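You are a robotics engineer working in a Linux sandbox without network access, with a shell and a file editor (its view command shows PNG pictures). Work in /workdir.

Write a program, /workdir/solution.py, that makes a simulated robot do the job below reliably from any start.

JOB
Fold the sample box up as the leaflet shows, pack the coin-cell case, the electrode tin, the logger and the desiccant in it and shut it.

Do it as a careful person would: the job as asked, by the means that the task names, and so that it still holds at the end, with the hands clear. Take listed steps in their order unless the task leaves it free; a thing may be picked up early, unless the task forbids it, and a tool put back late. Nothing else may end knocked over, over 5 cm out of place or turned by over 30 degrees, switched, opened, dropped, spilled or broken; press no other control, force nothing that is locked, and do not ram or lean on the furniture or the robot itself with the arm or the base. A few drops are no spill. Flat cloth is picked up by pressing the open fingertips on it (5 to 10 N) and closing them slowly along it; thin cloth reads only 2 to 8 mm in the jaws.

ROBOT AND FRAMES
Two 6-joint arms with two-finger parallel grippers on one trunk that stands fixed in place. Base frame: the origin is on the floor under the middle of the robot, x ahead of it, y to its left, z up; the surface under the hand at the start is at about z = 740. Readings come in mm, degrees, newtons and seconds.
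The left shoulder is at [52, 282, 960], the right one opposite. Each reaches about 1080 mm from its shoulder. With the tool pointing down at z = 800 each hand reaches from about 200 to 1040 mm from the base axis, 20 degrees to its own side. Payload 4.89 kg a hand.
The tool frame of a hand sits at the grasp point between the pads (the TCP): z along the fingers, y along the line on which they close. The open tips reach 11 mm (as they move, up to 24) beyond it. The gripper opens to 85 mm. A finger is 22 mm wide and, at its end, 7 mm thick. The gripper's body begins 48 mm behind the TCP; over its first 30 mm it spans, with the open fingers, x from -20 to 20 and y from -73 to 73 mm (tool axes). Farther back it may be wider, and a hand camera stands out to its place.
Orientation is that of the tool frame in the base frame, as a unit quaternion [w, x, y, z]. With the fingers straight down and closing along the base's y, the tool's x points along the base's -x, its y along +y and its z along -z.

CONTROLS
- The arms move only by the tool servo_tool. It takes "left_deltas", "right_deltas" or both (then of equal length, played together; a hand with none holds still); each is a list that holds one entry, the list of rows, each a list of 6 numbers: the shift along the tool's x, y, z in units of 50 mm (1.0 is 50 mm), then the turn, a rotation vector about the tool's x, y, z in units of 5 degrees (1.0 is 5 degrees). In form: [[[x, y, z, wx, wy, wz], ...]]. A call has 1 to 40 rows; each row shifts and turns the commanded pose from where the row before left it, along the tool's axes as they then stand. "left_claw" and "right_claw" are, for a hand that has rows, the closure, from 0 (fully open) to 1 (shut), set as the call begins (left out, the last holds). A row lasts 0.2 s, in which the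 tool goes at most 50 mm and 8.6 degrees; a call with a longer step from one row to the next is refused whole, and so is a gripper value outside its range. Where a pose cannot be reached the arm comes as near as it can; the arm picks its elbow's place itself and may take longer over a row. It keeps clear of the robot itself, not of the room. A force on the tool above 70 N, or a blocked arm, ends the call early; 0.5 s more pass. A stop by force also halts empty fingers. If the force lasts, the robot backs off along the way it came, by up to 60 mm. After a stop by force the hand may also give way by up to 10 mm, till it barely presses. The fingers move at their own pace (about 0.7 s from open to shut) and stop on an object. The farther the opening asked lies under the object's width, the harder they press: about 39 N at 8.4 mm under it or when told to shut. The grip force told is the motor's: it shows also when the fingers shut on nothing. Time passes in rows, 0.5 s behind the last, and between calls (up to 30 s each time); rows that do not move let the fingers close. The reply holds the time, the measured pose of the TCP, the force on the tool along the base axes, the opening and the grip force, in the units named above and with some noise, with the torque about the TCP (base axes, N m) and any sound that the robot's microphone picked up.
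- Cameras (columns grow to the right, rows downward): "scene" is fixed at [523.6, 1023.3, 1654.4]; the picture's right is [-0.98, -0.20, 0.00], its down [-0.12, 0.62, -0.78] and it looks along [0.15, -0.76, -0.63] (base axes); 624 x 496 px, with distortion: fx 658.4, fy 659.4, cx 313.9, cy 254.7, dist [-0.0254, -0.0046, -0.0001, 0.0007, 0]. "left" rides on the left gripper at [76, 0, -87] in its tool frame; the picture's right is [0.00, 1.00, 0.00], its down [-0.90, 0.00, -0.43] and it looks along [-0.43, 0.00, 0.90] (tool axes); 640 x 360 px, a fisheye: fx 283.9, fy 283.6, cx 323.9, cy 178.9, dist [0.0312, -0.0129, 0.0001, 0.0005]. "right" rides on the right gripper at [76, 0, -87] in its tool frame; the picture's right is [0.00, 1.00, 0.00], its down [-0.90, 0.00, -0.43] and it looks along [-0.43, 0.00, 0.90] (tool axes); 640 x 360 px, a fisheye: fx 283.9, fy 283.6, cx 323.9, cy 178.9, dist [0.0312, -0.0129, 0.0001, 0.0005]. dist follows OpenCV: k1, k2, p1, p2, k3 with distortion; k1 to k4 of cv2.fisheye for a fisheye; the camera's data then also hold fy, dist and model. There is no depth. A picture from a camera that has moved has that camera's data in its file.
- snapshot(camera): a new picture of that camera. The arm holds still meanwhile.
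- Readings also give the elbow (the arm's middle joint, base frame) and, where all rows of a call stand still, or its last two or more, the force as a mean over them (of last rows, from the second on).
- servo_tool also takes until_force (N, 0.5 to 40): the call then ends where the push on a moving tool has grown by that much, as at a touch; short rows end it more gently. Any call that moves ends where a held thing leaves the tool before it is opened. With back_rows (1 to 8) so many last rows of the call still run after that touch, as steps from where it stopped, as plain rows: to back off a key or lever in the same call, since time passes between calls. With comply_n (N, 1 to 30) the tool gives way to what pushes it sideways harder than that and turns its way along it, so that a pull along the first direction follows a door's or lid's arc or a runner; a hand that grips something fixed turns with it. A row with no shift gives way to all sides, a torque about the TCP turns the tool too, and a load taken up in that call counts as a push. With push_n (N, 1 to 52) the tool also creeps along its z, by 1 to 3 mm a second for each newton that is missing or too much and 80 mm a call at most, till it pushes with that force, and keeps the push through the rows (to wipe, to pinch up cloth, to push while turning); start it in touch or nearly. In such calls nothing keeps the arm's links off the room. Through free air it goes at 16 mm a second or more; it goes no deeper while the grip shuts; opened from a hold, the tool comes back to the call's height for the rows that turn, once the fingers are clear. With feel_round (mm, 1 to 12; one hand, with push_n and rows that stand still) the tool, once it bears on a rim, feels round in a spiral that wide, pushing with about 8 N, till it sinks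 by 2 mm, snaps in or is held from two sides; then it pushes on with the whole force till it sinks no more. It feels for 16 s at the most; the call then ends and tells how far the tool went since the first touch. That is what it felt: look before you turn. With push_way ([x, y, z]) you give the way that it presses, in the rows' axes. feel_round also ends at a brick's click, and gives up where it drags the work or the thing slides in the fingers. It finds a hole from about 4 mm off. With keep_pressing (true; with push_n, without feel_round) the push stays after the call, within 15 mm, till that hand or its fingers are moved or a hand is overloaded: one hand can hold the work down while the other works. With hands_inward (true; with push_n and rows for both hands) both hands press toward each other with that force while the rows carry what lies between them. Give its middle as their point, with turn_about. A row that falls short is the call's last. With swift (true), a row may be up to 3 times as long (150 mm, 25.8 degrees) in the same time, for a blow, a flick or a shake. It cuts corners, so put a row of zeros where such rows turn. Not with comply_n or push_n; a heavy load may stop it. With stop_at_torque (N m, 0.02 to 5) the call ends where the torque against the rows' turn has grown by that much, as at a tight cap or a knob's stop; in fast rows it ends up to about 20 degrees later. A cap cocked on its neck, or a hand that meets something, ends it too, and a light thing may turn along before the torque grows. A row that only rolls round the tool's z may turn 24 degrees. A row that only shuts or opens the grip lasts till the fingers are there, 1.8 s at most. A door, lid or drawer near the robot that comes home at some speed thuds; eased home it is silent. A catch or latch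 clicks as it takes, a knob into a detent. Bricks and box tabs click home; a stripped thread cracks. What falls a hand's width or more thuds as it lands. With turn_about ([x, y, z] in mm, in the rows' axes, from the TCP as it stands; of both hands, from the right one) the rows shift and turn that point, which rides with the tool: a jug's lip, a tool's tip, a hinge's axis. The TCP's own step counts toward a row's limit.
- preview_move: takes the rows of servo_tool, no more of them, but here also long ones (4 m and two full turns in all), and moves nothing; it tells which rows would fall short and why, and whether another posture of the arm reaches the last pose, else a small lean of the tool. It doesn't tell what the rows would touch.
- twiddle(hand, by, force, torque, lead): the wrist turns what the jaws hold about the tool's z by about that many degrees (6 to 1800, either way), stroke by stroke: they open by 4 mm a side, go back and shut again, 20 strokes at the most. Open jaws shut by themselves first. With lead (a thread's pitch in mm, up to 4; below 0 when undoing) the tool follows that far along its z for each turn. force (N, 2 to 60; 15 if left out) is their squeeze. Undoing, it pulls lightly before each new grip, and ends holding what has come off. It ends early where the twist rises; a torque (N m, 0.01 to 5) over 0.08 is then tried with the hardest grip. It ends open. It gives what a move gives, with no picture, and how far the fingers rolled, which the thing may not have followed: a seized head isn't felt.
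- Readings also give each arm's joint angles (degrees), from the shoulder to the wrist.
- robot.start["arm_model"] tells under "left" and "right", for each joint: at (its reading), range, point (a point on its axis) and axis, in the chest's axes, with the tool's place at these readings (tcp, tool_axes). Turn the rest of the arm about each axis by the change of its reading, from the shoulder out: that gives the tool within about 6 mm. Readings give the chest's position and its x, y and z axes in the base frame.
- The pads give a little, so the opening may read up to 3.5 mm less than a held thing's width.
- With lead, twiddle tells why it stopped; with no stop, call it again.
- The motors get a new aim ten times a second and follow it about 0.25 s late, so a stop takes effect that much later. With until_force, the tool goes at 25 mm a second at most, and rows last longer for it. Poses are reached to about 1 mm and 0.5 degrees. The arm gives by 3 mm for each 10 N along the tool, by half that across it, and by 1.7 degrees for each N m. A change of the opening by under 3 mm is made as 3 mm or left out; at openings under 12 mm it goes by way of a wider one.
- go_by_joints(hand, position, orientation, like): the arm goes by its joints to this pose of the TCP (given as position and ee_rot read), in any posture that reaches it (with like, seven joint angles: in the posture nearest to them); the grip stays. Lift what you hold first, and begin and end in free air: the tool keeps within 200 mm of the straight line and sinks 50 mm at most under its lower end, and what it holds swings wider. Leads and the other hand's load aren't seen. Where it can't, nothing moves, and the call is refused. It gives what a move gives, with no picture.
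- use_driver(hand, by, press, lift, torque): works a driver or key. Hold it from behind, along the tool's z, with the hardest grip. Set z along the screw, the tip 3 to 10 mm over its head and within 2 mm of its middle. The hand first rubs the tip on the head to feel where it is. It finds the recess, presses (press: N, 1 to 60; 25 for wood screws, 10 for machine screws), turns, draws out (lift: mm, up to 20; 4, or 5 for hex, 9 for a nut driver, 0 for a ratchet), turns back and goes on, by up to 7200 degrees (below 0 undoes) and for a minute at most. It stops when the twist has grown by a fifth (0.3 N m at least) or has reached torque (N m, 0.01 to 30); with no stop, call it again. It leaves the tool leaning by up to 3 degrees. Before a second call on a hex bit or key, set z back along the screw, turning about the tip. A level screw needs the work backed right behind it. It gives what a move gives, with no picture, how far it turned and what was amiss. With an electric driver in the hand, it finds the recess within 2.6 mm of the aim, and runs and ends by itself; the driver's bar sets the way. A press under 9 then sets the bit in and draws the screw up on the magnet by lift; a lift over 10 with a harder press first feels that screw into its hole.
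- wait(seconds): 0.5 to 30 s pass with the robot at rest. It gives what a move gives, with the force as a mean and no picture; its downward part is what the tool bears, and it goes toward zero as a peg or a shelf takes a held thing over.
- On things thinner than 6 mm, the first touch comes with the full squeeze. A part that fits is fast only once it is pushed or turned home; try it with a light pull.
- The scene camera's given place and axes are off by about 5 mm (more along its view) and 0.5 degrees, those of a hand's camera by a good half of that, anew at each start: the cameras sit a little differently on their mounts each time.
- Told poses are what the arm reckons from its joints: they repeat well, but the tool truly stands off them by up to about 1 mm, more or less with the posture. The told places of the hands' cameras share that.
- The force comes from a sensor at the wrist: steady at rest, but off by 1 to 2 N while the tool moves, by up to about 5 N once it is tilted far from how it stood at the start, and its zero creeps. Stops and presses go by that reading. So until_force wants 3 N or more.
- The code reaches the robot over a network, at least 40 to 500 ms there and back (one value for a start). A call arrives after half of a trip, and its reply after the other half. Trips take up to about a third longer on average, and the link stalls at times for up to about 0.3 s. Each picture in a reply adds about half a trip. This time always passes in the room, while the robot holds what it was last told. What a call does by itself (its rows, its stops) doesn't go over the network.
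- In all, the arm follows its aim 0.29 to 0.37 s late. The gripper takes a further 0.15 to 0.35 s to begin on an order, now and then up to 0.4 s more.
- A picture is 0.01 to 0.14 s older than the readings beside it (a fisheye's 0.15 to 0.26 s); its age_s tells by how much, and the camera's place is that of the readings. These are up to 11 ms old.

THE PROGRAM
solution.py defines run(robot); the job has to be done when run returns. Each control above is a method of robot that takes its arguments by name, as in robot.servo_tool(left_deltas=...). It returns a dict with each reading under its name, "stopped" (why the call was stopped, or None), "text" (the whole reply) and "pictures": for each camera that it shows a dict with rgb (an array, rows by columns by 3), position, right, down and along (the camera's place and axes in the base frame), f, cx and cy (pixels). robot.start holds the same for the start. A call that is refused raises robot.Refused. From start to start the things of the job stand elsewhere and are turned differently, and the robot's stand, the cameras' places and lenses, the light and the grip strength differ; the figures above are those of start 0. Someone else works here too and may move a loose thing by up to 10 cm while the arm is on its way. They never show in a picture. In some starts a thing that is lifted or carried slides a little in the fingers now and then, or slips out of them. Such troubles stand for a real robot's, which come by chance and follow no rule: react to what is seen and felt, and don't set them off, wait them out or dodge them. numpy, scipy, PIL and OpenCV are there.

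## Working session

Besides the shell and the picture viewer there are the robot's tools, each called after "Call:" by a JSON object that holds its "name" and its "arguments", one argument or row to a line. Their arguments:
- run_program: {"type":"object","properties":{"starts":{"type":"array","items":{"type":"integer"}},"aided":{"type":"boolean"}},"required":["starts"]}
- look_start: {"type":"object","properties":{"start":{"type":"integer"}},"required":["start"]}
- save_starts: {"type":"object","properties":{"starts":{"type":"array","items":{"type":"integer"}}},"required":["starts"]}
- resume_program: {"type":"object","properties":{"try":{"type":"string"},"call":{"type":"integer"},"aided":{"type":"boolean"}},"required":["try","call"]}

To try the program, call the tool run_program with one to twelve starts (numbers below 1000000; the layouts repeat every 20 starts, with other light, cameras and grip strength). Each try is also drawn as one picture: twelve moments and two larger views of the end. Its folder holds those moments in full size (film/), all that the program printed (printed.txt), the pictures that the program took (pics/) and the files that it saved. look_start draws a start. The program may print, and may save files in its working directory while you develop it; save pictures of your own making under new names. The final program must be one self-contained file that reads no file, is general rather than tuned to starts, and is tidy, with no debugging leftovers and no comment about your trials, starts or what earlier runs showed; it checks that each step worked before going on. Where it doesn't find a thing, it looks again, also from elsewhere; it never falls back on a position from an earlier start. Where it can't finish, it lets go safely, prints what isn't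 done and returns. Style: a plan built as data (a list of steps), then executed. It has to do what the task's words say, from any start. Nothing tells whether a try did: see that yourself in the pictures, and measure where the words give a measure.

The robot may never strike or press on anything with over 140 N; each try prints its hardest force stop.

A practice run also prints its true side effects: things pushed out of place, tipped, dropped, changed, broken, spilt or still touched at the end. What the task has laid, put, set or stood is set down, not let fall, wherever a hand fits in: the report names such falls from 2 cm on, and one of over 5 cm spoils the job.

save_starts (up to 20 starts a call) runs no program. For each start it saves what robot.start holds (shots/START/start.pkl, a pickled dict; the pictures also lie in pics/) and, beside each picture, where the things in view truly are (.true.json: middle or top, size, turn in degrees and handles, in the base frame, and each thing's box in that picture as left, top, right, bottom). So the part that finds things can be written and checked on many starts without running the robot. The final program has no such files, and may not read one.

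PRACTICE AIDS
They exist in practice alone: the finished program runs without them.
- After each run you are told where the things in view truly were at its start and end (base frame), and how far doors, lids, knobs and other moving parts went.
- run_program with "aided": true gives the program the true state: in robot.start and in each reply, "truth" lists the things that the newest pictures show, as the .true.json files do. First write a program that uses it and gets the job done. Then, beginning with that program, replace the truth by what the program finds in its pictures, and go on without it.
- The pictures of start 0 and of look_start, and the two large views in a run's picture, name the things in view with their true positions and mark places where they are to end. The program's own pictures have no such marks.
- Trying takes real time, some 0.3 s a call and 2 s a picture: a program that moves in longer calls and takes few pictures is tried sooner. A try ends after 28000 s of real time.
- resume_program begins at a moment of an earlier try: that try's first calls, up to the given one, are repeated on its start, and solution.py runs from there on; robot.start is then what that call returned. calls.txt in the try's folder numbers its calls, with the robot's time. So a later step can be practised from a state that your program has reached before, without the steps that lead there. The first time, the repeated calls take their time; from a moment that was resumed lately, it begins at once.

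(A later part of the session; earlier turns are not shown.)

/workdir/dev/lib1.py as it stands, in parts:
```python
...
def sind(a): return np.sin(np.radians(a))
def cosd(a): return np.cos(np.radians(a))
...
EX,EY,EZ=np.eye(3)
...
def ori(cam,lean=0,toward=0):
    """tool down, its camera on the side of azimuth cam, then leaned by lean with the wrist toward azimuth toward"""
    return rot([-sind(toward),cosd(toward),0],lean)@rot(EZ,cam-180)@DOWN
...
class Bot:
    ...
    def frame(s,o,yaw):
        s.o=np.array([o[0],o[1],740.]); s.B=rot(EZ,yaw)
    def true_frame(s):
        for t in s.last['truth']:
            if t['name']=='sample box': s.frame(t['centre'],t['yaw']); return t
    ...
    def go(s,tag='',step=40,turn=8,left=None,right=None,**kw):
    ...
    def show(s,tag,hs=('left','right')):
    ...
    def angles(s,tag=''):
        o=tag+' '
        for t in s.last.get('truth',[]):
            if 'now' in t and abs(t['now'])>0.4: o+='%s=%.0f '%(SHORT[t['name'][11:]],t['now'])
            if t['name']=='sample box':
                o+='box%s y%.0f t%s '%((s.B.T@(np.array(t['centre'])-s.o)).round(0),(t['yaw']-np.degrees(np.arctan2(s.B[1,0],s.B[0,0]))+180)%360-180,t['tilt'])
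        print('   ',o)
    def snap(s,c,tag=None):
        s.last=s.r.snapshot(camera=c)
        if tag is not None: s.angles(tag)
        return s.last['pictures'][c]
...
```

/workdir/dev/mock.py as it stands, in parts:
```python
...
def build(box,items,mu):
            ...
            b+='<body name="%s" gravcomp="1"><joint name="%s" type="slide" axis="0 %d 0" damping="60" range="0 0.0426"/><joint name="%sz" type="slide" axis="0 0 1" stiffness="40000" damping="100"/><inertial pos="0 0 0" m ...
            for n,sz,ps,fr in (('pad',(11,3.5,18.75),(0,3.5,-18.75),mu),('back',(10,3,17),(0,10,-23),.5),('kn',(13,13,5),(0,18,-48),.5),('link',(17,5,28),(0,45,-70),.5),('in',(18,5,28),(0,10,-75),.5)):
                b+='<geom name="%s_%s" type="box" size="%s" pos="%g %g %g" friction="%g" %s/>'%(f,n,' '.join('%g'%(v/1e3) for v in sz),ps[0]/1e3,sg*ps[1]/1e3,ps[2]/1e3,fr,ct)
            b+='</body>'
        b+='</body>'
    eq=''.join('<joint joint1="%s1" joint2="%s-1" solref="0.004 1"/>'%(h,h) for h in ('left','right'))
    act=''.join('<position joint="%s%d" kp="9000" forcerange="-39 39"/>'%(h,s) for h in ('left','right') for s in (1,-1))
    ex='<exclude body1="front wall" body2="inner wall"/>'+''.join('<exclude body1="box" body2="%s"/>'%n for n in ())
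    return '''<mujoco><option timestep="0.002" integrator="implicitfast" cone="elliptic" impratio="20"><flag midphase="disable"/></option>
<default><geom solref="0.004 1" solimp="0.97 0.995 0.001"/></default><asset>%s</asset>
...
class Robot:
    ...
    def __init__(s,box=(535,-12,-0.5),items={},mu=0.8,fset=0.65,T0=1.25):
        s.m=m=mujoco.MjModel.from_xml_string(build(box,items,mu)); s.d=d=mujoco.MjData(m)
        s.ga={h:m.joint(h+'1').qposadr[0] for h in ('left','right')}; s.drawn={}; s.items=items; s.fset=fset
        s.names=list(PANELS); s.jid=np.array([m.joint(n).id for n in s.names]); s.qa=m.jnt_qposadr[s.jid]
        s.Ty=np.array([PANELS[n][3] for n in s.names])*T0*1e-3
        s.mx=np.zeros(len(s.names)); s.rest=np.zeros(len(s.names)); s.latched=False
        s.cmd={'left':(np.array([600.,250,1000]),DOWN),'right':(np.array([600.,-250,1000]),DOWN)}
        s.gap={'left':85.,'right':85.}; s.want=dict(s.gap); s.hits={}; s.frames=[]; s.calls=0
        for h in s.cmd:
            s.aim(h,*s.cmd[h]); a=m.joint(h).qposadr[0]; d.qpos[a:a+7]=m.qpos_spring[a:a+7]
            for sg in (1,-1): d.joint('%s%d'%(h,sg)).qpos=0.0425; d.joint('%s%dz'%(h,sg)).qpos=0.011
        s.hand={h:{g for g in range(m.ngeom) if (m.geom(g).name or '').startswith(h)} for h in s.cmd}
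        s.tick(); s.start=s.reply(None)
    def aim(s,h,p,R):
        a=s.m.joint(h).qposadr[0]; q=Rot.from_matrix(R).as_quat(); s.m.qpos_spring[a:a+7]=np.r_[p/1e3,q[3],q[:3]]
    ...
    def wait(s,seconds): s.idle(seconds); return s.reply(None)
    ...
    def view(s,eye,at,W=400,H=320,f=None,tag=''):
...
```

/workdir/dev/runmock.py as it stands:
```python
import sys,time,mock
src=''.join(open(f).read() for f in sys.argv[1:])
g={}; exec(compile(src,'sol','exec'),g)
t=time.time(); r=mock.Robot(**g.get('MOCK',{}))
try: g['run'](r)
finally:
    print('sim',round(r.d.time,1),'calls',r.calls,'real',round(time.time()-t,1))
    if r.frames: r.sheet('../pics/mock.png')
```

View /workdir/pics/mock.png

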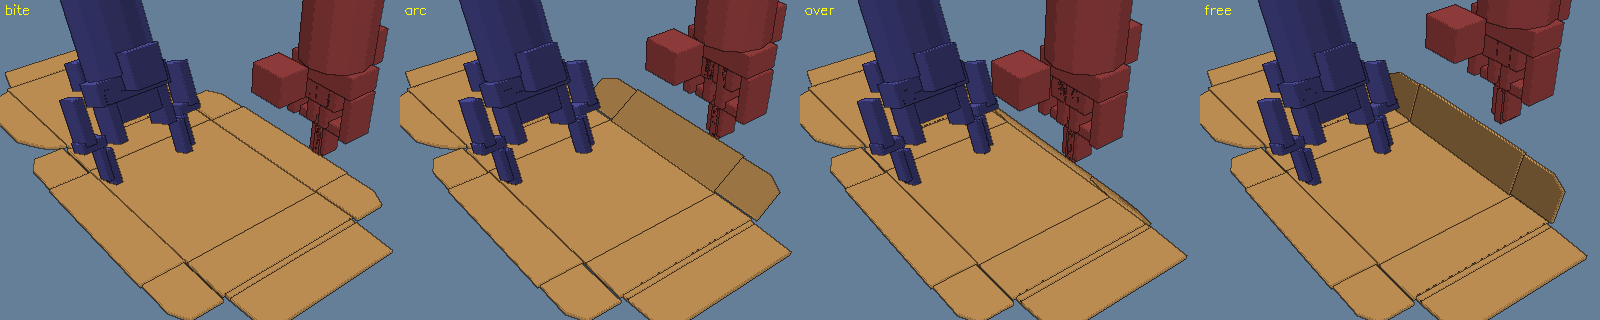

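```bash
cd /workdir/dev; sed -i 's/s.items=items; s.fset/s.items=items; m.geom_sameframe[:]=0; s.fset/' mock.py; grep -c sameframe mock.py; cat > steps.py <<'EOF'
F,B='right','left'
def V(b,tag,eye=(-350,-450,450),at=(0,0,30)):
    if hasattr(b.r,'view'): b.r.view(b.o+b.B@eye,b.o+b.B@at,tag=tag)
def mv(b,h,way,tag=None,claw=None,**kw):
    if claw is not None: kw[h+'_claw']=claw
    return b.go(tag,**{h:way},**kw)
def still(b,h,n): return [(b.aim(h)[0],None)]*n
def hold(b,h,x,y,Q,depth=15,via=()):
    mv(b,h,list(via)+[((x,y,70),Q),((x,y,4),None,30)],claw=0)
    mv(b,h,[((x,y,-15),None)],step=4,until_force=4)
    t,_=b.aim(h); mv(b,h,[(t-[0,0,depth],None)],'press',step=8)
def relocate(b):
    b.angles(); b.true_frame()
def lift(b,h,hinge,out,r,Q,bite=5,upto=40,high=70):
    """returns a function that turns (out, up) into a tip position"""
    hinge=np.array([*hinge,0.]); out=np.array([*out,0.])
    at=lambda u,z:hinge+out*(u+11)+EZ*z
    mv(b,h,[(at(r+8,high),Q),(at(r+8,8),None),(at(r+6,-2),None,5)],claw=1)
    mv(b,h,[(at(r-bite,-2),None)],'bite',step=4)
    return at
def arc(at,r,angles): return [(at(r*cosd(a),-2+r*sind(a)),None) for a in angles]
def side(b,s):
    hold(b,F,-30*s,-40,ori(-90,25,-90),via=[(np.r_[b.aim(F)[0][:2],max(70,b.aim(F)[0][2])],None)])
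    at=lift(b,B,(84*s,15),(s,0),51,ori(180),high=90)
    mv(b,B,arc(at,46,(10,20,30,40)),'arc'); b.angles()
    mv(b,B,[(at(0,27),None,10),(at(-27,23),None,10)]); b.last=b.r.wait(seconds=3); b.show('over',[B]); b.angles(); V(b,'side over')
    mv(b,B,[(at(10,50),None,20),(at(20,90),None)]); relocate(b)
def ear(b,h,s,e,phi=140):
    H=np.array([88*s,86*e,18.])
    pt=lambda a,r=38,off=12:H+r*np.array([-s*sind(a),e*cosd(a),0])+off*np.array([s*cosd(a),e*sind(a),0])
    st=pt(0,38,30)
    mv(b,h,[(st+EZ*60,ori(180)),(st,None)]+[(pt(a),None) for a in np.linspace(0,phi,9)],claw=1)
    b.last=b.r.wait(seconds=2.5); b.show('ear',[h]); b.angles(); V(b,'ear')
    mv(b,h,[(pt(110),None),(pt(80),None),(pt(60),None),(pt(60)+EZ*60,None)]); b.angles()
def back_ears(b):
    mv(b,F,[(b.aim(F)[0]+[0,0,30],None)])
    for s in (1,-1): pass
def front(b):
    at=lift(b,F,(0,-89),(0,-1),106,ori(-90),bite=4)
    mv(b,F,arc(at,102,(6,12,18,25,32,40,50,60)),'arc'); b.angles(); V(b,'front arc',(-500,-200,250))
    mv(b,F,[(at(20,88),None,15),(at(0,86),None,10)],'up'); b.angles(); V(b,'front up',(-500,-200,250))
    mv(b,F,[(at(-20,82),None,10),(at(-40,65),None,10),(at(-48,50),None,10),(at(-48,38),None,10)],'roll'); b.last=b.r.wait(seconds=2); b.angles(); V(b,'roll',(-500,-200,250))
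    mv(b,F,[(at(-40,70),None,15),(at(0,110),None,20),(at(40,125),None,20)],'off'); relocate(b); V(b,'off',(-500,-200,250))
def pinch(b):
    Q=ori(180); c=-85.6
    mv(b,F,[((0,c-62,95),Q)],claw=0); V(b,'pre',(-500,-200,250))
    mv(b,F,[((0,c-30,70),None),((0,c-5,42),None),((0,c-5,16),None)],'down',step=10); b.angles(); V(b,'down',(-500,-200,250))
    mv(b,F,[((0,c,14),None)]*3,'half',claw=0.5); b.angles(); V(b,'half',(-500,-200,250))
    mv(b,F,[((0,c,14),None)]*4,'shut',claw=1); b.angles(); V(b,'shut',(-500,-200,250)); print(b.last[F+'_finger_gap'])
    mv(b,F,[((0,c,14),None)]*3+[((0,c,80),None)],claw=0.6); b.angles(); V(b,'done',(-500,-200,250))
EOF
cat > t5.py <<'EOF'
def run(robot):
    b=Bot(robot); b.frame([535.3,-11.9],-0.5)
    b.snap('right')
    side(b,1); side(b,-1)
    ear(b,B,-1,1); ear(b,B,1,1)
    b.go(None,right=[(b.aim(F)[0]+[0,0,90],None),((0,-200,100),ori(180))])
    relocate(b)
    hold(b,B,0,25,ori(90,20,90))
    ear(b,F,-1,-1); ear(b,F,1,-1); relocate(b)
    front(b); pinch(b)
EOF
python3 runmock.py lib1.py steps.py t5.py
```

```text
1
press |r [-30.  -39.8  -4.7] e[ 0.   0.2 14.5] a0.0 F[ 0.   0.4 39.1]  
bite |l [145.5  15.   -0.1] e[4.5 0.  1.9] a0.0 F[12.1  0.   5.7]  
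arc |l [135.9  15.3  29.6] e[5.7 0.3 2. ] a0.0 F[15.3  0.9  5.4]  
     box[-1. -0.  1.] y0 t0 RS=36 LS=0 
over |l [70.5 15.  24. ] e[2.5 0.  1. ] a0.0 F[6.8 0.1 2.8]  
     box[-3. -0.  1.] y0 t0 RS=135 LS=1 
     box[-3. -0.  1.] y0 t0 RS=77 LS=1 
press |r [ 32.2 -39.8   4.3] e[ 1.5  0.2 13.1] a0.0 F[ 4.1  0.4 36.5]  r:kn>right side:33
bite |l [-145.4   15.7   -0.1] e[-4.4  0.7  1.9] a0.0 F[-10.8   3.4   0.2]  r:kn>right side:27
arc |l [-134.8   17.2   28.6] e[-4.5  2.2  1.1] a0.0 F[-12.2   5.9   2.9]  r:kn>right side:28
     box[3. 1. 1.] y-1 t0 RS=63 LS=34 
over |l [-71.7  16.1  24.5] e[-3.7  1.1  1.5] a0.0 F[-10.    3.    3.9]  
     box[ 63. -16.   1.] y-11 t0 RS=77 LS=33 
     box[ 63. -16.   1.] y-11 t0 RS=77 LS=19 
ear |l [-54.4  64.6  18. ] F[0. 0. 0.]  
     box[-0. -0.  1.] y-0 t0 RS=77 LS=19 
     box[-0. -0.  1.] y-0 t0 RS=77 LS=19 
ear |l [54.  64.9 18.2] F[-1.   0.9  0.5]  
     box[-0. -0.  1.] y-0 t0 RS=74 LS=19 RBE=143 
     box[-0. -0.  1.] y-0 t0 RS=77 LS=19 RBE=81 
     box[-0. -0.  1.] y-0 t0 RS=77 LS=19 RBE=81 
press |l [-0.  24.1 -6.1] e[-0.  -0.9 14.4] a0.0 F[-1.  -3.3 36.1]  
ear |r [-54.5 -64.5  17.6] F[0. 0. 0.]  
     box[-2.  4.  1.] y-2 t0 RS=77 LS=19 RBE=81 LID=-0 
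     box[-2.  5.  1.] y-2 t0 RS=77 LS=19 RBE=81 
ear |r [ 53.8 -64.9  17.7] F[-1.2 -1.1 -0.3]  
     box[-3.  8.  1.] y-3 t0 RS=71 LS=19 RBE=81 RFE=144 
     box[-3.  9.  1.] y-3 t0 RS=77 LS=19 RBE=81 RFE=83 
     box[-3.  9.  1.] y-3 t0 RS=77 LS=19 RBE=81 RFE=83 
bite |r [  -0.2 -203.8   -0.1] e[-0.2 -1.8  1.9] a0.0 F[-0.2 -5.   8.6]  
arc |r [  -0.3 -153.6   88.6] e[-0.3 -2.6  2.3] a0.0 F[ 4.4 -6.6  6. ]  
     box[-1.  4.  1.] y-1 t0 RS=77 LS=19 RBE=81 RFE=83 FW=49 WT=9 IW=8 
up |r [ -0.1 -99.9  85.6] F[0. 0. 0.]  
     box[-1.  4.  1.] y-1 t0 RS=77 LS=19 RBE=81 RFE=83 FW=21 WT=14 
roll |r [ -0.1 -51.9  37.6] F[0. 0. 0.]  
     box[-1.  5.  1.] y-1 t0 RS=77 LS=19 RBE=81 RFE=83 FW=21 WT=14 
off |r [  -0.1 -139.9  124.6] F[0. 0. 0.]  
     box[-1.  5.  1.] y-1 t0 RS=77 LS=19 RBE=81 RFE=83 FW=21 WT=14 
down |r [ -0.1 -90.5  15.6] F[0. 0. 0.]  
     box[0. 0. 1.] y0 t0 RS=77 LS=19 RBE=81 RFE=83 FW=21 WT=14 
half |r [ -0.1 -85.5  13.6] F[0. 0. 0.]  
     box[0. 0. 1.] y0 t0 RS=77 LS=19 RBE=81 RFE=83 FW=21 WT=14 
shut |r [ -0.1 -85.5  13.6] F[0. 0. 0.]  
     box[0. 0. 1.] y0 t0 RS=77 LS=19 RBE=81 RFE=83 FW=21 WT=14 
-4.673076923076926
     box[0. 0. 1.] y0 t0 RS=77 LS=19 RBE=81 RFE=83 FW=21 WT=14 
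sim 113.5 calls 48 real 17.8
```

View /workdir/pics/mock.png

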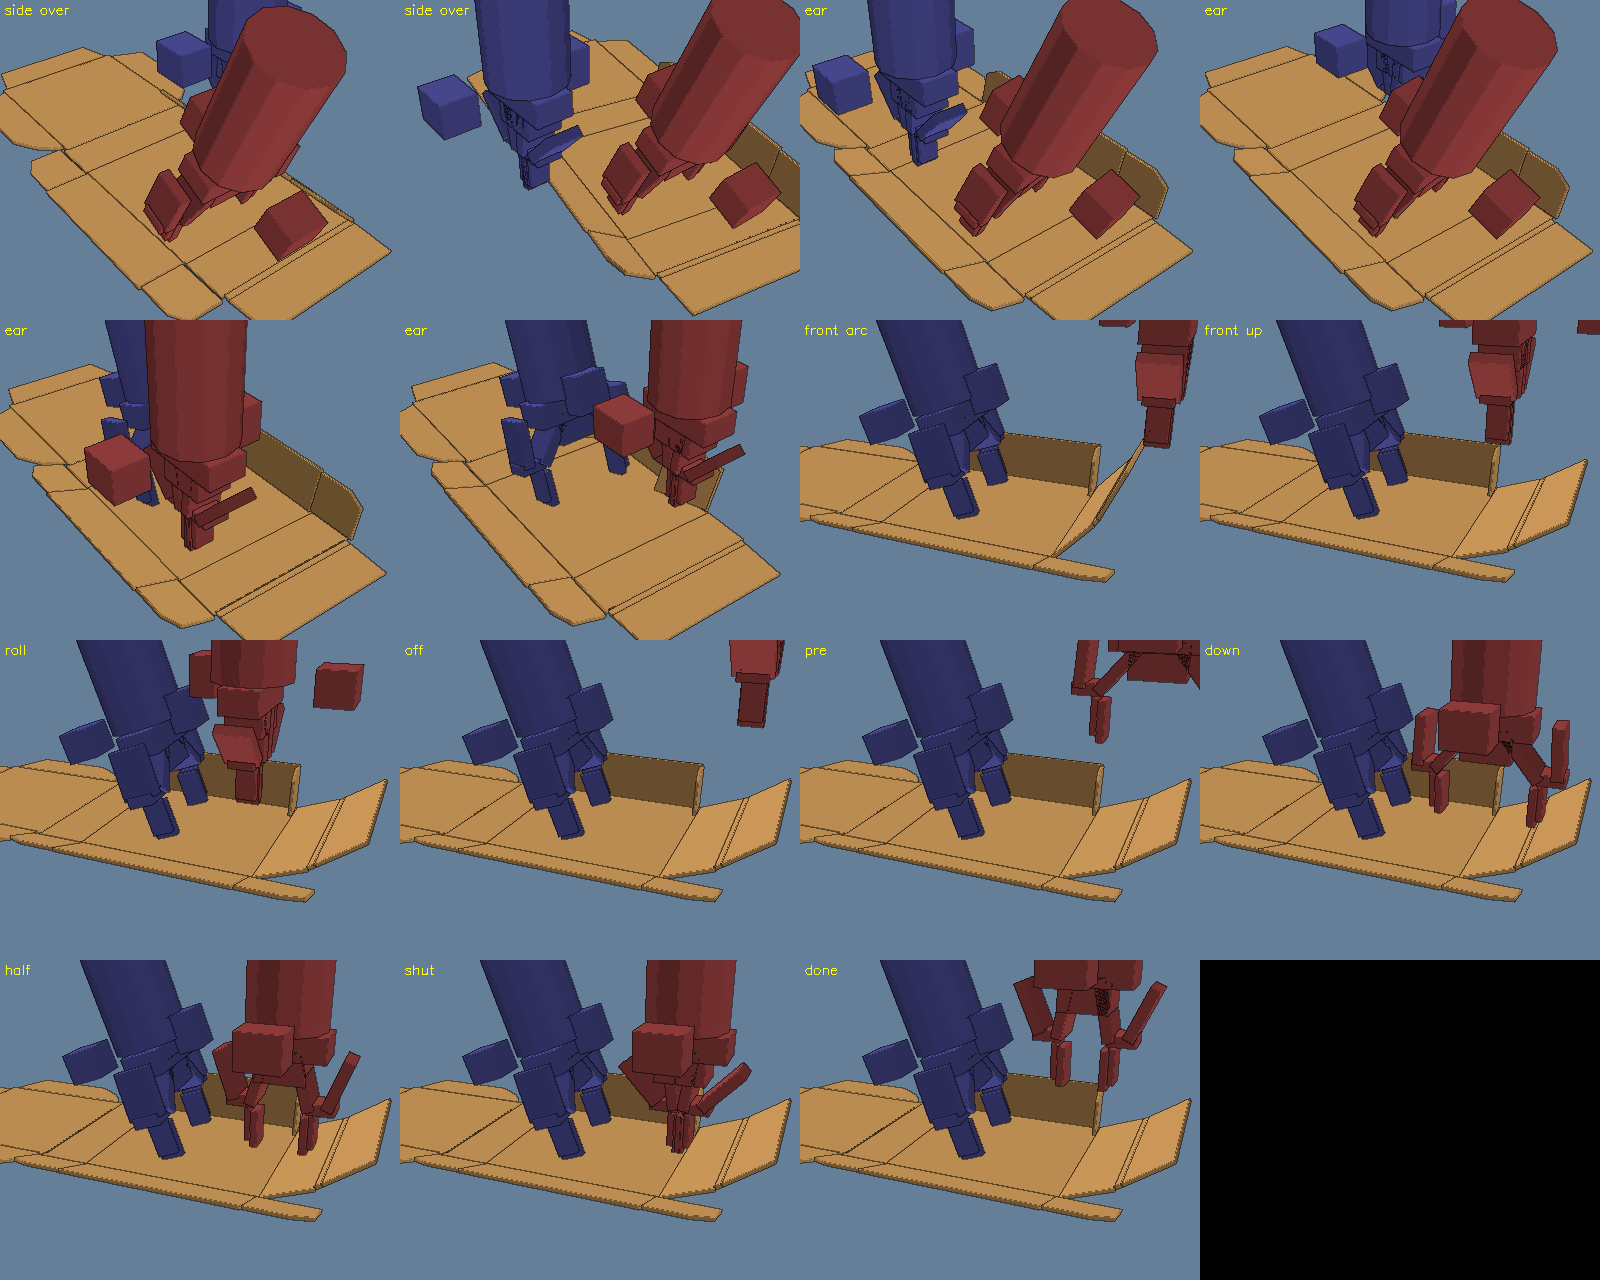

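```bash
cd /workdir/dev; sed -i 's/impratio="20"/impratio="20" noslip_iterations="2"/' mock.py; python3 - <<'EOF'
s=open('steps.py').read()
a=s.index("def hold("); b=s.index("def ear(")
s=s[:a]+'''def hold(b,h,x,y,Q,depth=15,via=(),claw=0.35):
    mv(b,h,list(via)+[((x,y,70),Q),((x,y,12),None,30)],claw=claw)
    mv(b,h,[((x,y,-15),None)],step=4,until_force=4)
    t,_=b.aim(h); mv(b,h,[(t-[0,0,depth],None)],'press',step=8)
def relocate(b):
    b.angles(); b.true_frame()
def lift(b,h,hinge,out,r,Q,bite=5,angles=(10,20,30,40),high=70):
    """returns a function that turns (out, up) into a tip position"""
    hinge=np.array([*hinge,0.]); out=np.array([*out,0.])
    at=lambda u,z:hinge+out*(u+11)+EZ*z
    mv(b,h,[(at(r+8,high),Q),(at(r+8,8),None),(at(r+6,-2),None,5),(at(r-bite,-2),None,4)],'bite',claw=1)
    mv(b,h,arc(at,r-bite,angles,2),'arc'); b.angles()
    z=b.aim(h)[0][2]
    mv(b,h,[(at(r+7,z),None,20),(at(r+7,3),None,20)]); b.angles('rest')
    return at
def arc(at,r,angles,low): return [(at(r*cosd(a),max(r*sind(a)-low,3 if low>2 else -2)),None) for a in angles]
def side(b,s):
    hold(b,F,-18*s,-40,ori(-90,25,-90),via=[(np.r_[b.aim(F)[0][:2],max(70,b.aim(F)[0][2])],None)])
    at=lift(b,B,(84*s,15),(s,0),51,ori(180),high=90)
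    mv(b,B,arc(at,47,(10,20,30,40),6)+[(at(20,27),None,8),(at(0,27),None,10),(at(-27,23),None,10)]); b.last=b.r.wait(seconds=3); b.show('over',[B]); b.angles(); V(b,'side over')
    mv(b,B,[(at(10,50),None,20),(at(20,90),None)]); relocate(b)
'''+s[b:]
a=s.index("def front("); b=s.index("    mv(b,F,[(at(-20,82)")
s=s[:a]+'''def front(b):
    at=lift(b,F,(0,-89),(0,-1),106,ori(-90),bite=4.5,angles=(6,12,18,24,30,36))
    mv(b,F,arc(at,101,(8,14,20,26,33,40,48,56),14),'arc'); b.angles(); V(b,'front arc',(-500,-200,250))
    mv(b,F,[(at(25,80),None,12),(at(0,82),None,10)],'up'); b.angles(); V(b,'front up',(-500,-200,250))
'''+s[b:]
open('steps.py','w').write(s)
EOF
python3 runmock.py lib1.py steps.py t5.py
```

```text
press |r [-18.  -39.8   3.4] e[ 0.   0.2 14.5] a0.0 F[ 0.   0.4 39.2]  
bite |l [145.5  15.   -0.1] e[4.5 0.  1.9] a0.0 F[12.2  0.   7.1]  
arc |l [136.   15.4  29.6] e[5.8 0.4 2.1] a0.0 F[15.8  0.3  5.7]  
     box[-1. -0.  1.] y0 t0 RS=36 LS=1 LFE=0 
    rest box[-1. -0.  1.] y0 t0 RS=14 LS=1 
over |l [71.1 15.  23.7] e[ 3.1 -0.   0.7] a0.0 F[ 8.5 -0.1  1.8]  
     box[-1. -0.  1.] y0 t0 RS=138 LS=0 RBE=-1 RFE=-1 
     box[-1. -0.  1.] y0 t0 RS=79 LS=1 
press |r [ 18.  -39.8   3.4] e[ 0.   0.2 14.4] a0.0 F[-0.   0.1 38.9]  
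bite |l [-145.7   15.    -0.1] e[-4.7  0.   1.9] a0.0 F[-12.8   0.1   4.3]  
arc |l [-135.3   16.4   29.2] e[-5.1  1.4  1.6] a0.0 F[-14.8   5.9   5.1]  
     box[2. 0. 1.] y-0 t0 RS=79 LS=36 
    rest box[ 1. -1.  1.] y0 t0 RS=79 LS=14 FW=1 
over |l [-69.   15.3  25.4] e[-1.   0.3  2.4] a0.0 F[-2.3  4.2  6.4]  
     box[ 2. -1.  1.] y-0 t0 RS=79 LS=137 
     box[ 0. -4.  1.] y1 t0 RS=79 LS=78 
ear |l [-54.2  65.   18.2] F[0.7 0.9 0.6]  
     box[-4. -5.  1.] y3 t0 RS=79 LS=77 LBE=128 
     box[-4. -6.  1.] y3 t0 RS=79 LS=78 LBE=75 
ear |l [53.9 65.  18.1] F[-1.2  1.  -0.2]  
     box[-4. -8.  1.] y4 t0 RS=72 LS=78 RBE=150 LBE=75 
     box[-4. -8.  1.] y4 t0 RS=79 LS=78 RBE=86 LBE=75 
     box[-4. -9.  1.] y4 t0 RS=79 LS=78 RBE=86 LBE=75 
press |l [-0.  24.2  2.3] e[-0.  -0.9 14.4] a0.0 F[-0.  -2.3 39.2]  
ear |r [-53.9 -64.8  18.2] F[ 1.3 -0.6  0.8]  
     box[-1.  5.  1.] y-1 t0 RS=79 LS=74 RBE=86 LBE=75 LFE=135 
     box[-1.  7.  1.] y-1 t0 RS=79 LS=78 RBE=86 LBE=75 LFE=78 
ear |r [ 53.9 -65.   18.1] F[-1.6 -0.6  0.9]  
     box[-1. 10.  1.] y-1 t0 RS=73 LS=78 RBE=86 LBE=75 RFE=136 LFE=78 
     box[-1. 12.  1.] y-1 t0 RS=79 LS=78 RBE=86 LBE=75 RFE=78 LFE=78 
     box[-1. 12.  1.] y-1 t0 RS=79 LS=78 RBE=86 LBE=75 RFE=78 LFE=78 
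bite |r [  -0.  -203.2   -0.1] e[-0.  -1.7  1.9] a0.0 F[-0.  -3.8  4. ]  
arc |r [  -0.2 -184.3   58.1] e[-0.2 -2.2  0.4] a0.0 F[-2.4 -5.6  1.2]  
     box[-0.  5.  1.] y-0 t0 RS=79 LS=78 RBE=86 LBE=75 RFE=78 LFE=78 FW=27 WT=7 IW=6 
    rest box[-0.  5.  1.] y-0 t0 RS=79 LS=78 RBE=86 LBE=75 RFE=78 LFE=78 FW=9 
arc |r [  -0.2 -158.2   70.7] e[-0.2 -1.7  1. ] a0.0 F[-0.4 -4.7  2.9]  
     box[-0.  5.  1.] y-0 t0 RS=79 LS=78 RBE=86 LBE=75 RFE=78 LFE=78 FW=48 WT=7 IW=6 
up |r [  -0.2 -101.    82.4] F[-1.6 -2.7  1.6]  
     box[-0.  5.  1.] y-0 t0 RS=78 LS=77 RBE=86 LBE=75 RFE=88 LFE=88 FW=84 WT=4 IW=3 
roll |r [ -0.  -56.4  57.2] e[-0.  -4.4 19.2] a0.0 F[ -0.  -11.9  52.2]  
     box[-0.  6.  1.] y-0 t0 RS=79 LS=79 RBE=86 LBE=75 RFE=129 LFE=130 FW=99 WT=51 IW=26 
off |r [   0.  -140.   124.9] F[0. 0. 0.]  
     box[-0.  6.  1.] y-0 t0 RS=79 LS=78 RBE=86 LBE=75 RFE=79 LFE=79 FW=54 WT=26 IW=9 
down |r [ -0.2 -90.8  16.7] F[-0.4 -0.5  2.2]  r:palm>inner wall:2 r:in>inner wall:3
     box[ 0. -0.  1.] y0 t0 RS=79 LS=78 RBE=86 LBE=75 RFE=79 LFE=78 FW=52 WT=32 IW=12 
half |r [ -0.2 -85.9  15.3] F[ 6.7 -0.9  3.3]  r:palm>inner wall:77 r:in>inner wall:84
     box[ 0. -0.  1.] y0 t0 RS=79 LS=78 RBE=86 LBE=75 RFE=78 LFE=78 FW=51 WT=37 IW=14 
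shut |r [ -0.1 -85.8  15.2] F[-1.4 -0.6  3.7]  r:palm>inner wall:78 r:in>inner wall:77
     box[0. 0. 1.] y0 t0 RS=79 LS=78 RBE=86 LBE=75 RFE=78 LFE=78 FW=51 WT=37 IW=14 
79.55562108882503
     box[0. 0. 1.] y0 t0 RS=78 LS=78 RBE=86 LBE=75 RFE=83 LFE=82 FW=65 WT=32 IW=11 
sim 119.1 calls 49 real 25.0
```

View /workdir/pics/mock.png

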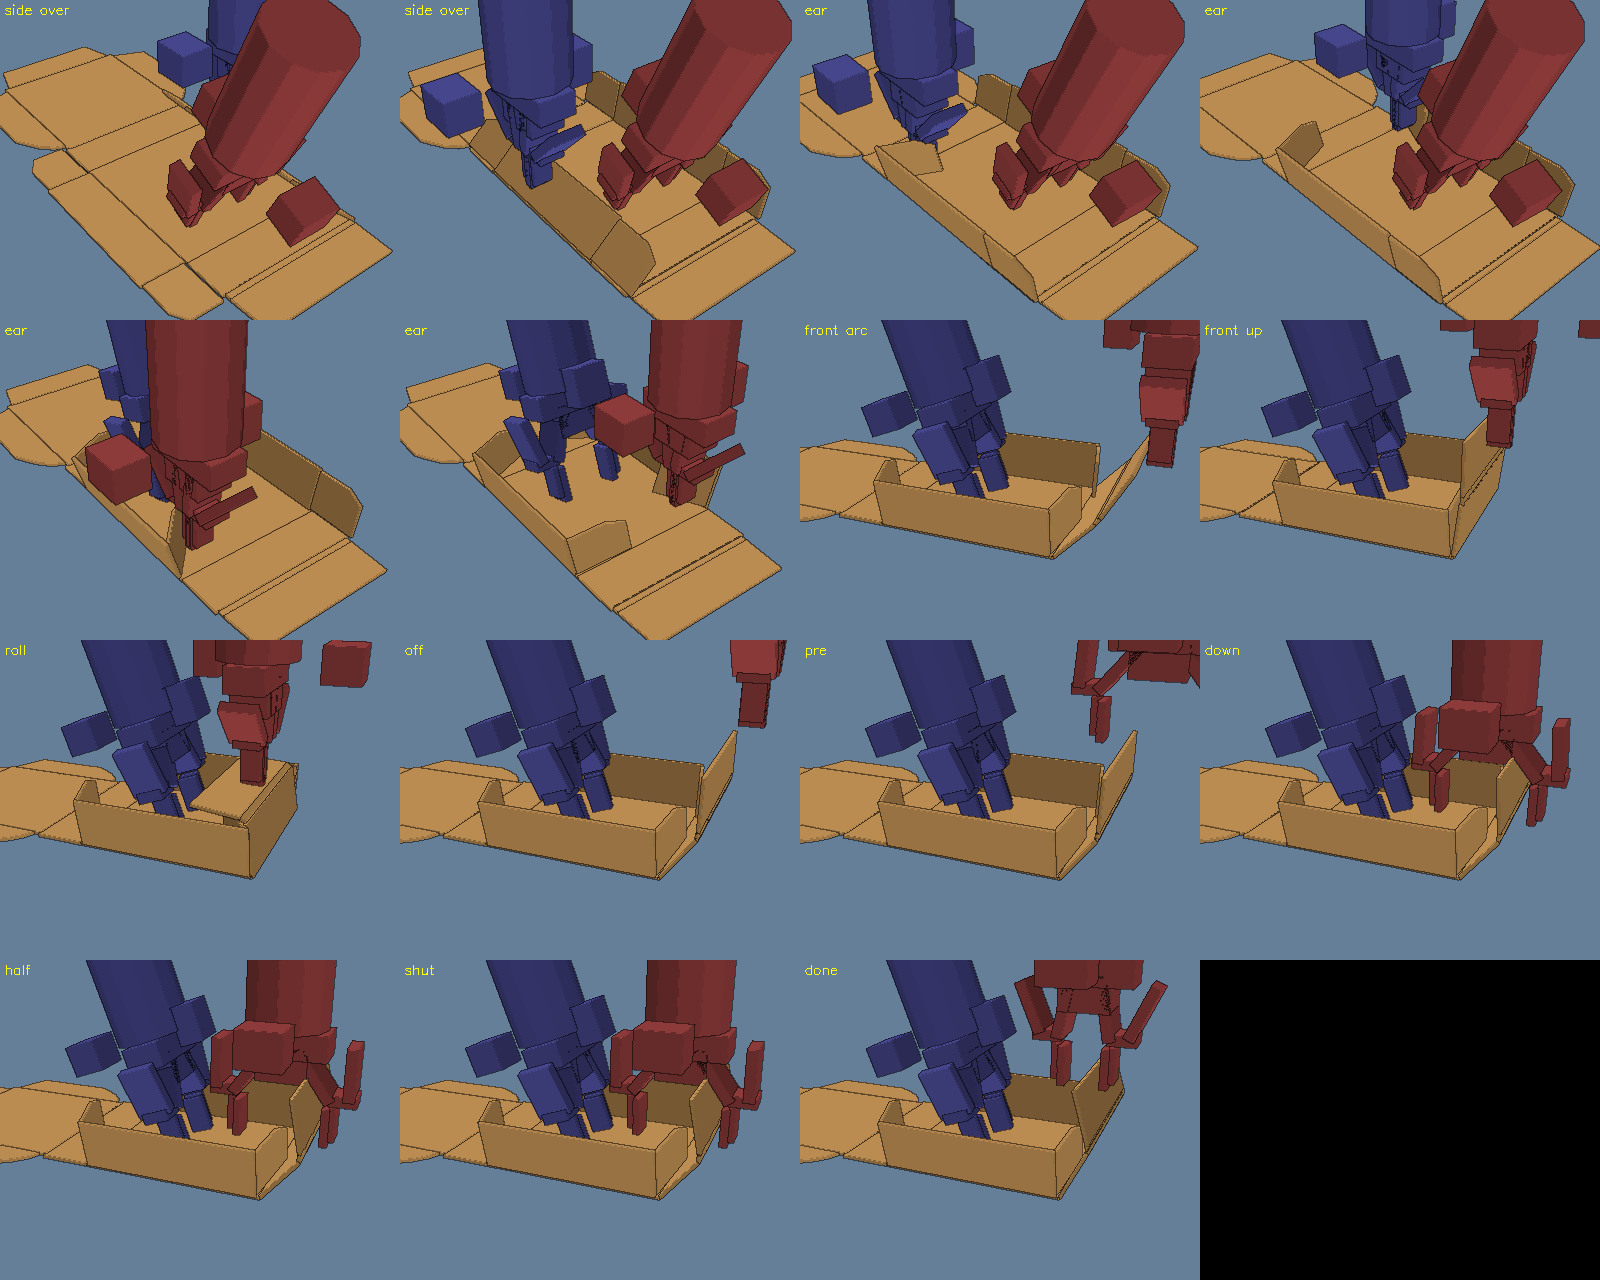

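```bash
cd /workdir; ls; ls dev runs; cat dev/lib1.py
```

```text
dev
pics
runs
shots
solution.py
start0
dev:
L.py
cam.py
geo.py
lib0.py
lib1.py
mock.py
runmock.py
steps.py
t1.py
t2.py
t3.py
t4.py
t5.py
trueposes.json

runs:
002_start1
003_start1
004_start12
005_start12
006_start12
007_start12
008_start12
009_start12
010_start12
011_start12
012_start12
013_start12
import numpy as np, cv2, pickle, json
from scipy.spatial.transform import Rotation as Rot

def unit(v):
    v=np.asarray(v,float); return v/np.linalg.norm(v)
def quat_mat(q):
    return Rot.from_quat([q[1],q[2],q[3],q[0]]).as_matrix()
def mat_quat(R):
    q=Rot.from_matrix(R).as_quat(); return [float(q[3]),float(q[0]),float(q[1]),float(q[2])]
def rot(axis,deg):
    return Rot.from_rotvec(unit(axis)*np.radians(deg)).as_matrix()
def sind(a): return np.sin(np.radians(a))
def cosd(a): return np.cos(np.radians(a))
DOWN=np.array([[-1.,0,0],[0,1,0],[0,0,-1]])
CAMP=np.array([76.,0,-87]); CAMZ=unit([-0.43,0,0.9028])
EX,EY,EZ=np.eye(3)
TIP=23.8
def ori(cam,lean=0,toward=0):
    """tool down, its camera on the side of azimuth cam, then leaned by lean with the wrist toward azimuth toward"""
    return rot([-sind(toward),cosd(toward),0],lean)@rot(EZ,cam-180)@DOWN
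SHORT={'right side':'RS','left side':'LS','right front ear':'RFE','left front ear':'LFE','right back ear':'RBE','left back ear':'LBE','front wall':'FW','wall top':'WT','inner wall':'IW','back wall':'BW','lid':'LID','lid flap':'FL','right lid wing':'RW','left lid wing':'LW'}
class Bot:
    def __init__(s,robot):
        s.r=robot; s.last=robot.start
        s.o=np.zeros(3); s.B=np.eye(3); s.cmd={}
        for h in ('left','right'): s.sync(h)
    def sync(s,h):
        p,R=s.meas(h); F=R.T@np.array(s.last[h+'_contact_force'])
        if np.linalg.norm(F)>3: p=p-R@(F*np.array([.38,.38,.38]))
        s.cmd[h]=(p,R)
    def frame(s,o,yaw):
        s.o=np.array([o[0],o[1],740.]); s.B=rot(EZ,yaw)
    def true_frame(s):
        for t in s.last['truth']:
            if t['name']=='sample box': s.frame(t['centre'],t['yaw']); return t
    def meas(s,h):
        return np.array(s.last[h+'_position'],float), quat_mat(s.last[h+'_ee_rot'])
    def world(s,tip,Q):
        R=s.B@Q; return s.o+s.B@np.asarray(tip,float)-R[:,2]*TIP,R
    def local(s,p,R):
        return s.B.T@(p+R[:,2]*TIP-s.o), s.B.T@R
    def tip(s,h): return s.local(*s.meas(h))[0]
    def aim(s,h): return s.local(*s.cmd[h])
    def path(s,h,way,step,turn):
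        t,Q=s.aim(h); out=[]
        for w in way:
            u=np.array(w[0],float); P=w[1] if w[1] is not None else Q
            st=w[2] if len(w)>2 else step
            rv=Rot.from_matrix(Q.T@P).as_rotvec()
            n=max(1,int(np.ceil(max(np.linalg.norm(u-t)/st,np.degrees(np.linalg.norm(rv))/turn)-1e-6)))
            for i in range(1,n+1): out.append(s.world(t+(u-t)*i/n,Q@Rot.from_rotvec(rv*i/n).as_matrix()))
            t,Q=u,P
        return out
    def go(s,tag='',step=40,turn=8,left=None,right=None,**kw):
        paths={h:s.path(h,w,step,turn) for h,w in (('left',left),('right',right)) if w}
        n=max(len(p) for p in paths.values())
        for h in paths: paths[h]+= [paths[h][-1]]*(n-len(paths[h]))
        for k in range(0,n,40):
            a={}
            for h in paths:
                rows=[]; p,R=s.cmd[h]
                for q,Q in paths[h][k:k+40]:
                    rows.append([float(x) for x in np.r_[R.T@(q-p)/50,np.degrees(Rot.from_matrix(R.T@Q).as_rotvec())/5]]); p,R=q,Q
                a[h+'_deltas']=[rows]; s.cmd[h]=(p,R)
            s.last=s.r.servo_tool(**a,**kw)
            if s.last['stopped']:
                for h in paths: s.sync(h)
                break
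        if tag is not None: s.show(tag,list(paths))
        return s.last
    def show(s,tag,hs=('left','right')):
        o=tag
        for h in hs:
            e=s.tip(h)-s.aim(h)[0]; a=np.degrees(np.linalg.norm(Rot.from_matrix(s.meas(h)[1].T@s.cmd[h][1]).as_rotvec()))
            o+=' |%s %s'%(h[0],s.tip(h).round(1))+(' e%s a%.1f'%(e.round(1),a) if np.linalg.norm(e)>1.5 or a>1.5 else '')+' F%s'%(s.B.T@np.array(s.last[h+'_contact_force'])).round(1)
        st=s.last['stopped']
        if st and 'as much as was asked' in st: st='touch'
        extra=[l for l in s.last['text'].split('\n') if not l.startswith(('time','left_','right_','chest','left joints','right joints','stopped'))]
        print(o,st or '',*extra)
    def angles(s,tag=''):
        o=tag+' '
        for t in s.last.get('truth',[]):
            if 'now' in t and abs(t['now'])>0.4: o+='%s=%.0f '%(SHORT[t['name'][11:]],t['now'])
            if t['name']=='sample box':
                o+='box%s y%.0f t%s '%((s.B.T@(np.array(t['centre'])-s.o)).round(0),(t['yaw']-np.degrees(np.arctan2(s.B[1,0],s.B[0,0]))+180)%360-180,t['tilt'])
        print('   ',o)
    def snap(s,c,tag=None):
        s.last=s.r.snapshot(camera=c)
        if tag is not None: s.angles(tag)
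        return s.last['pictures'][c]
np.set_printoptions(suppress=True)
```

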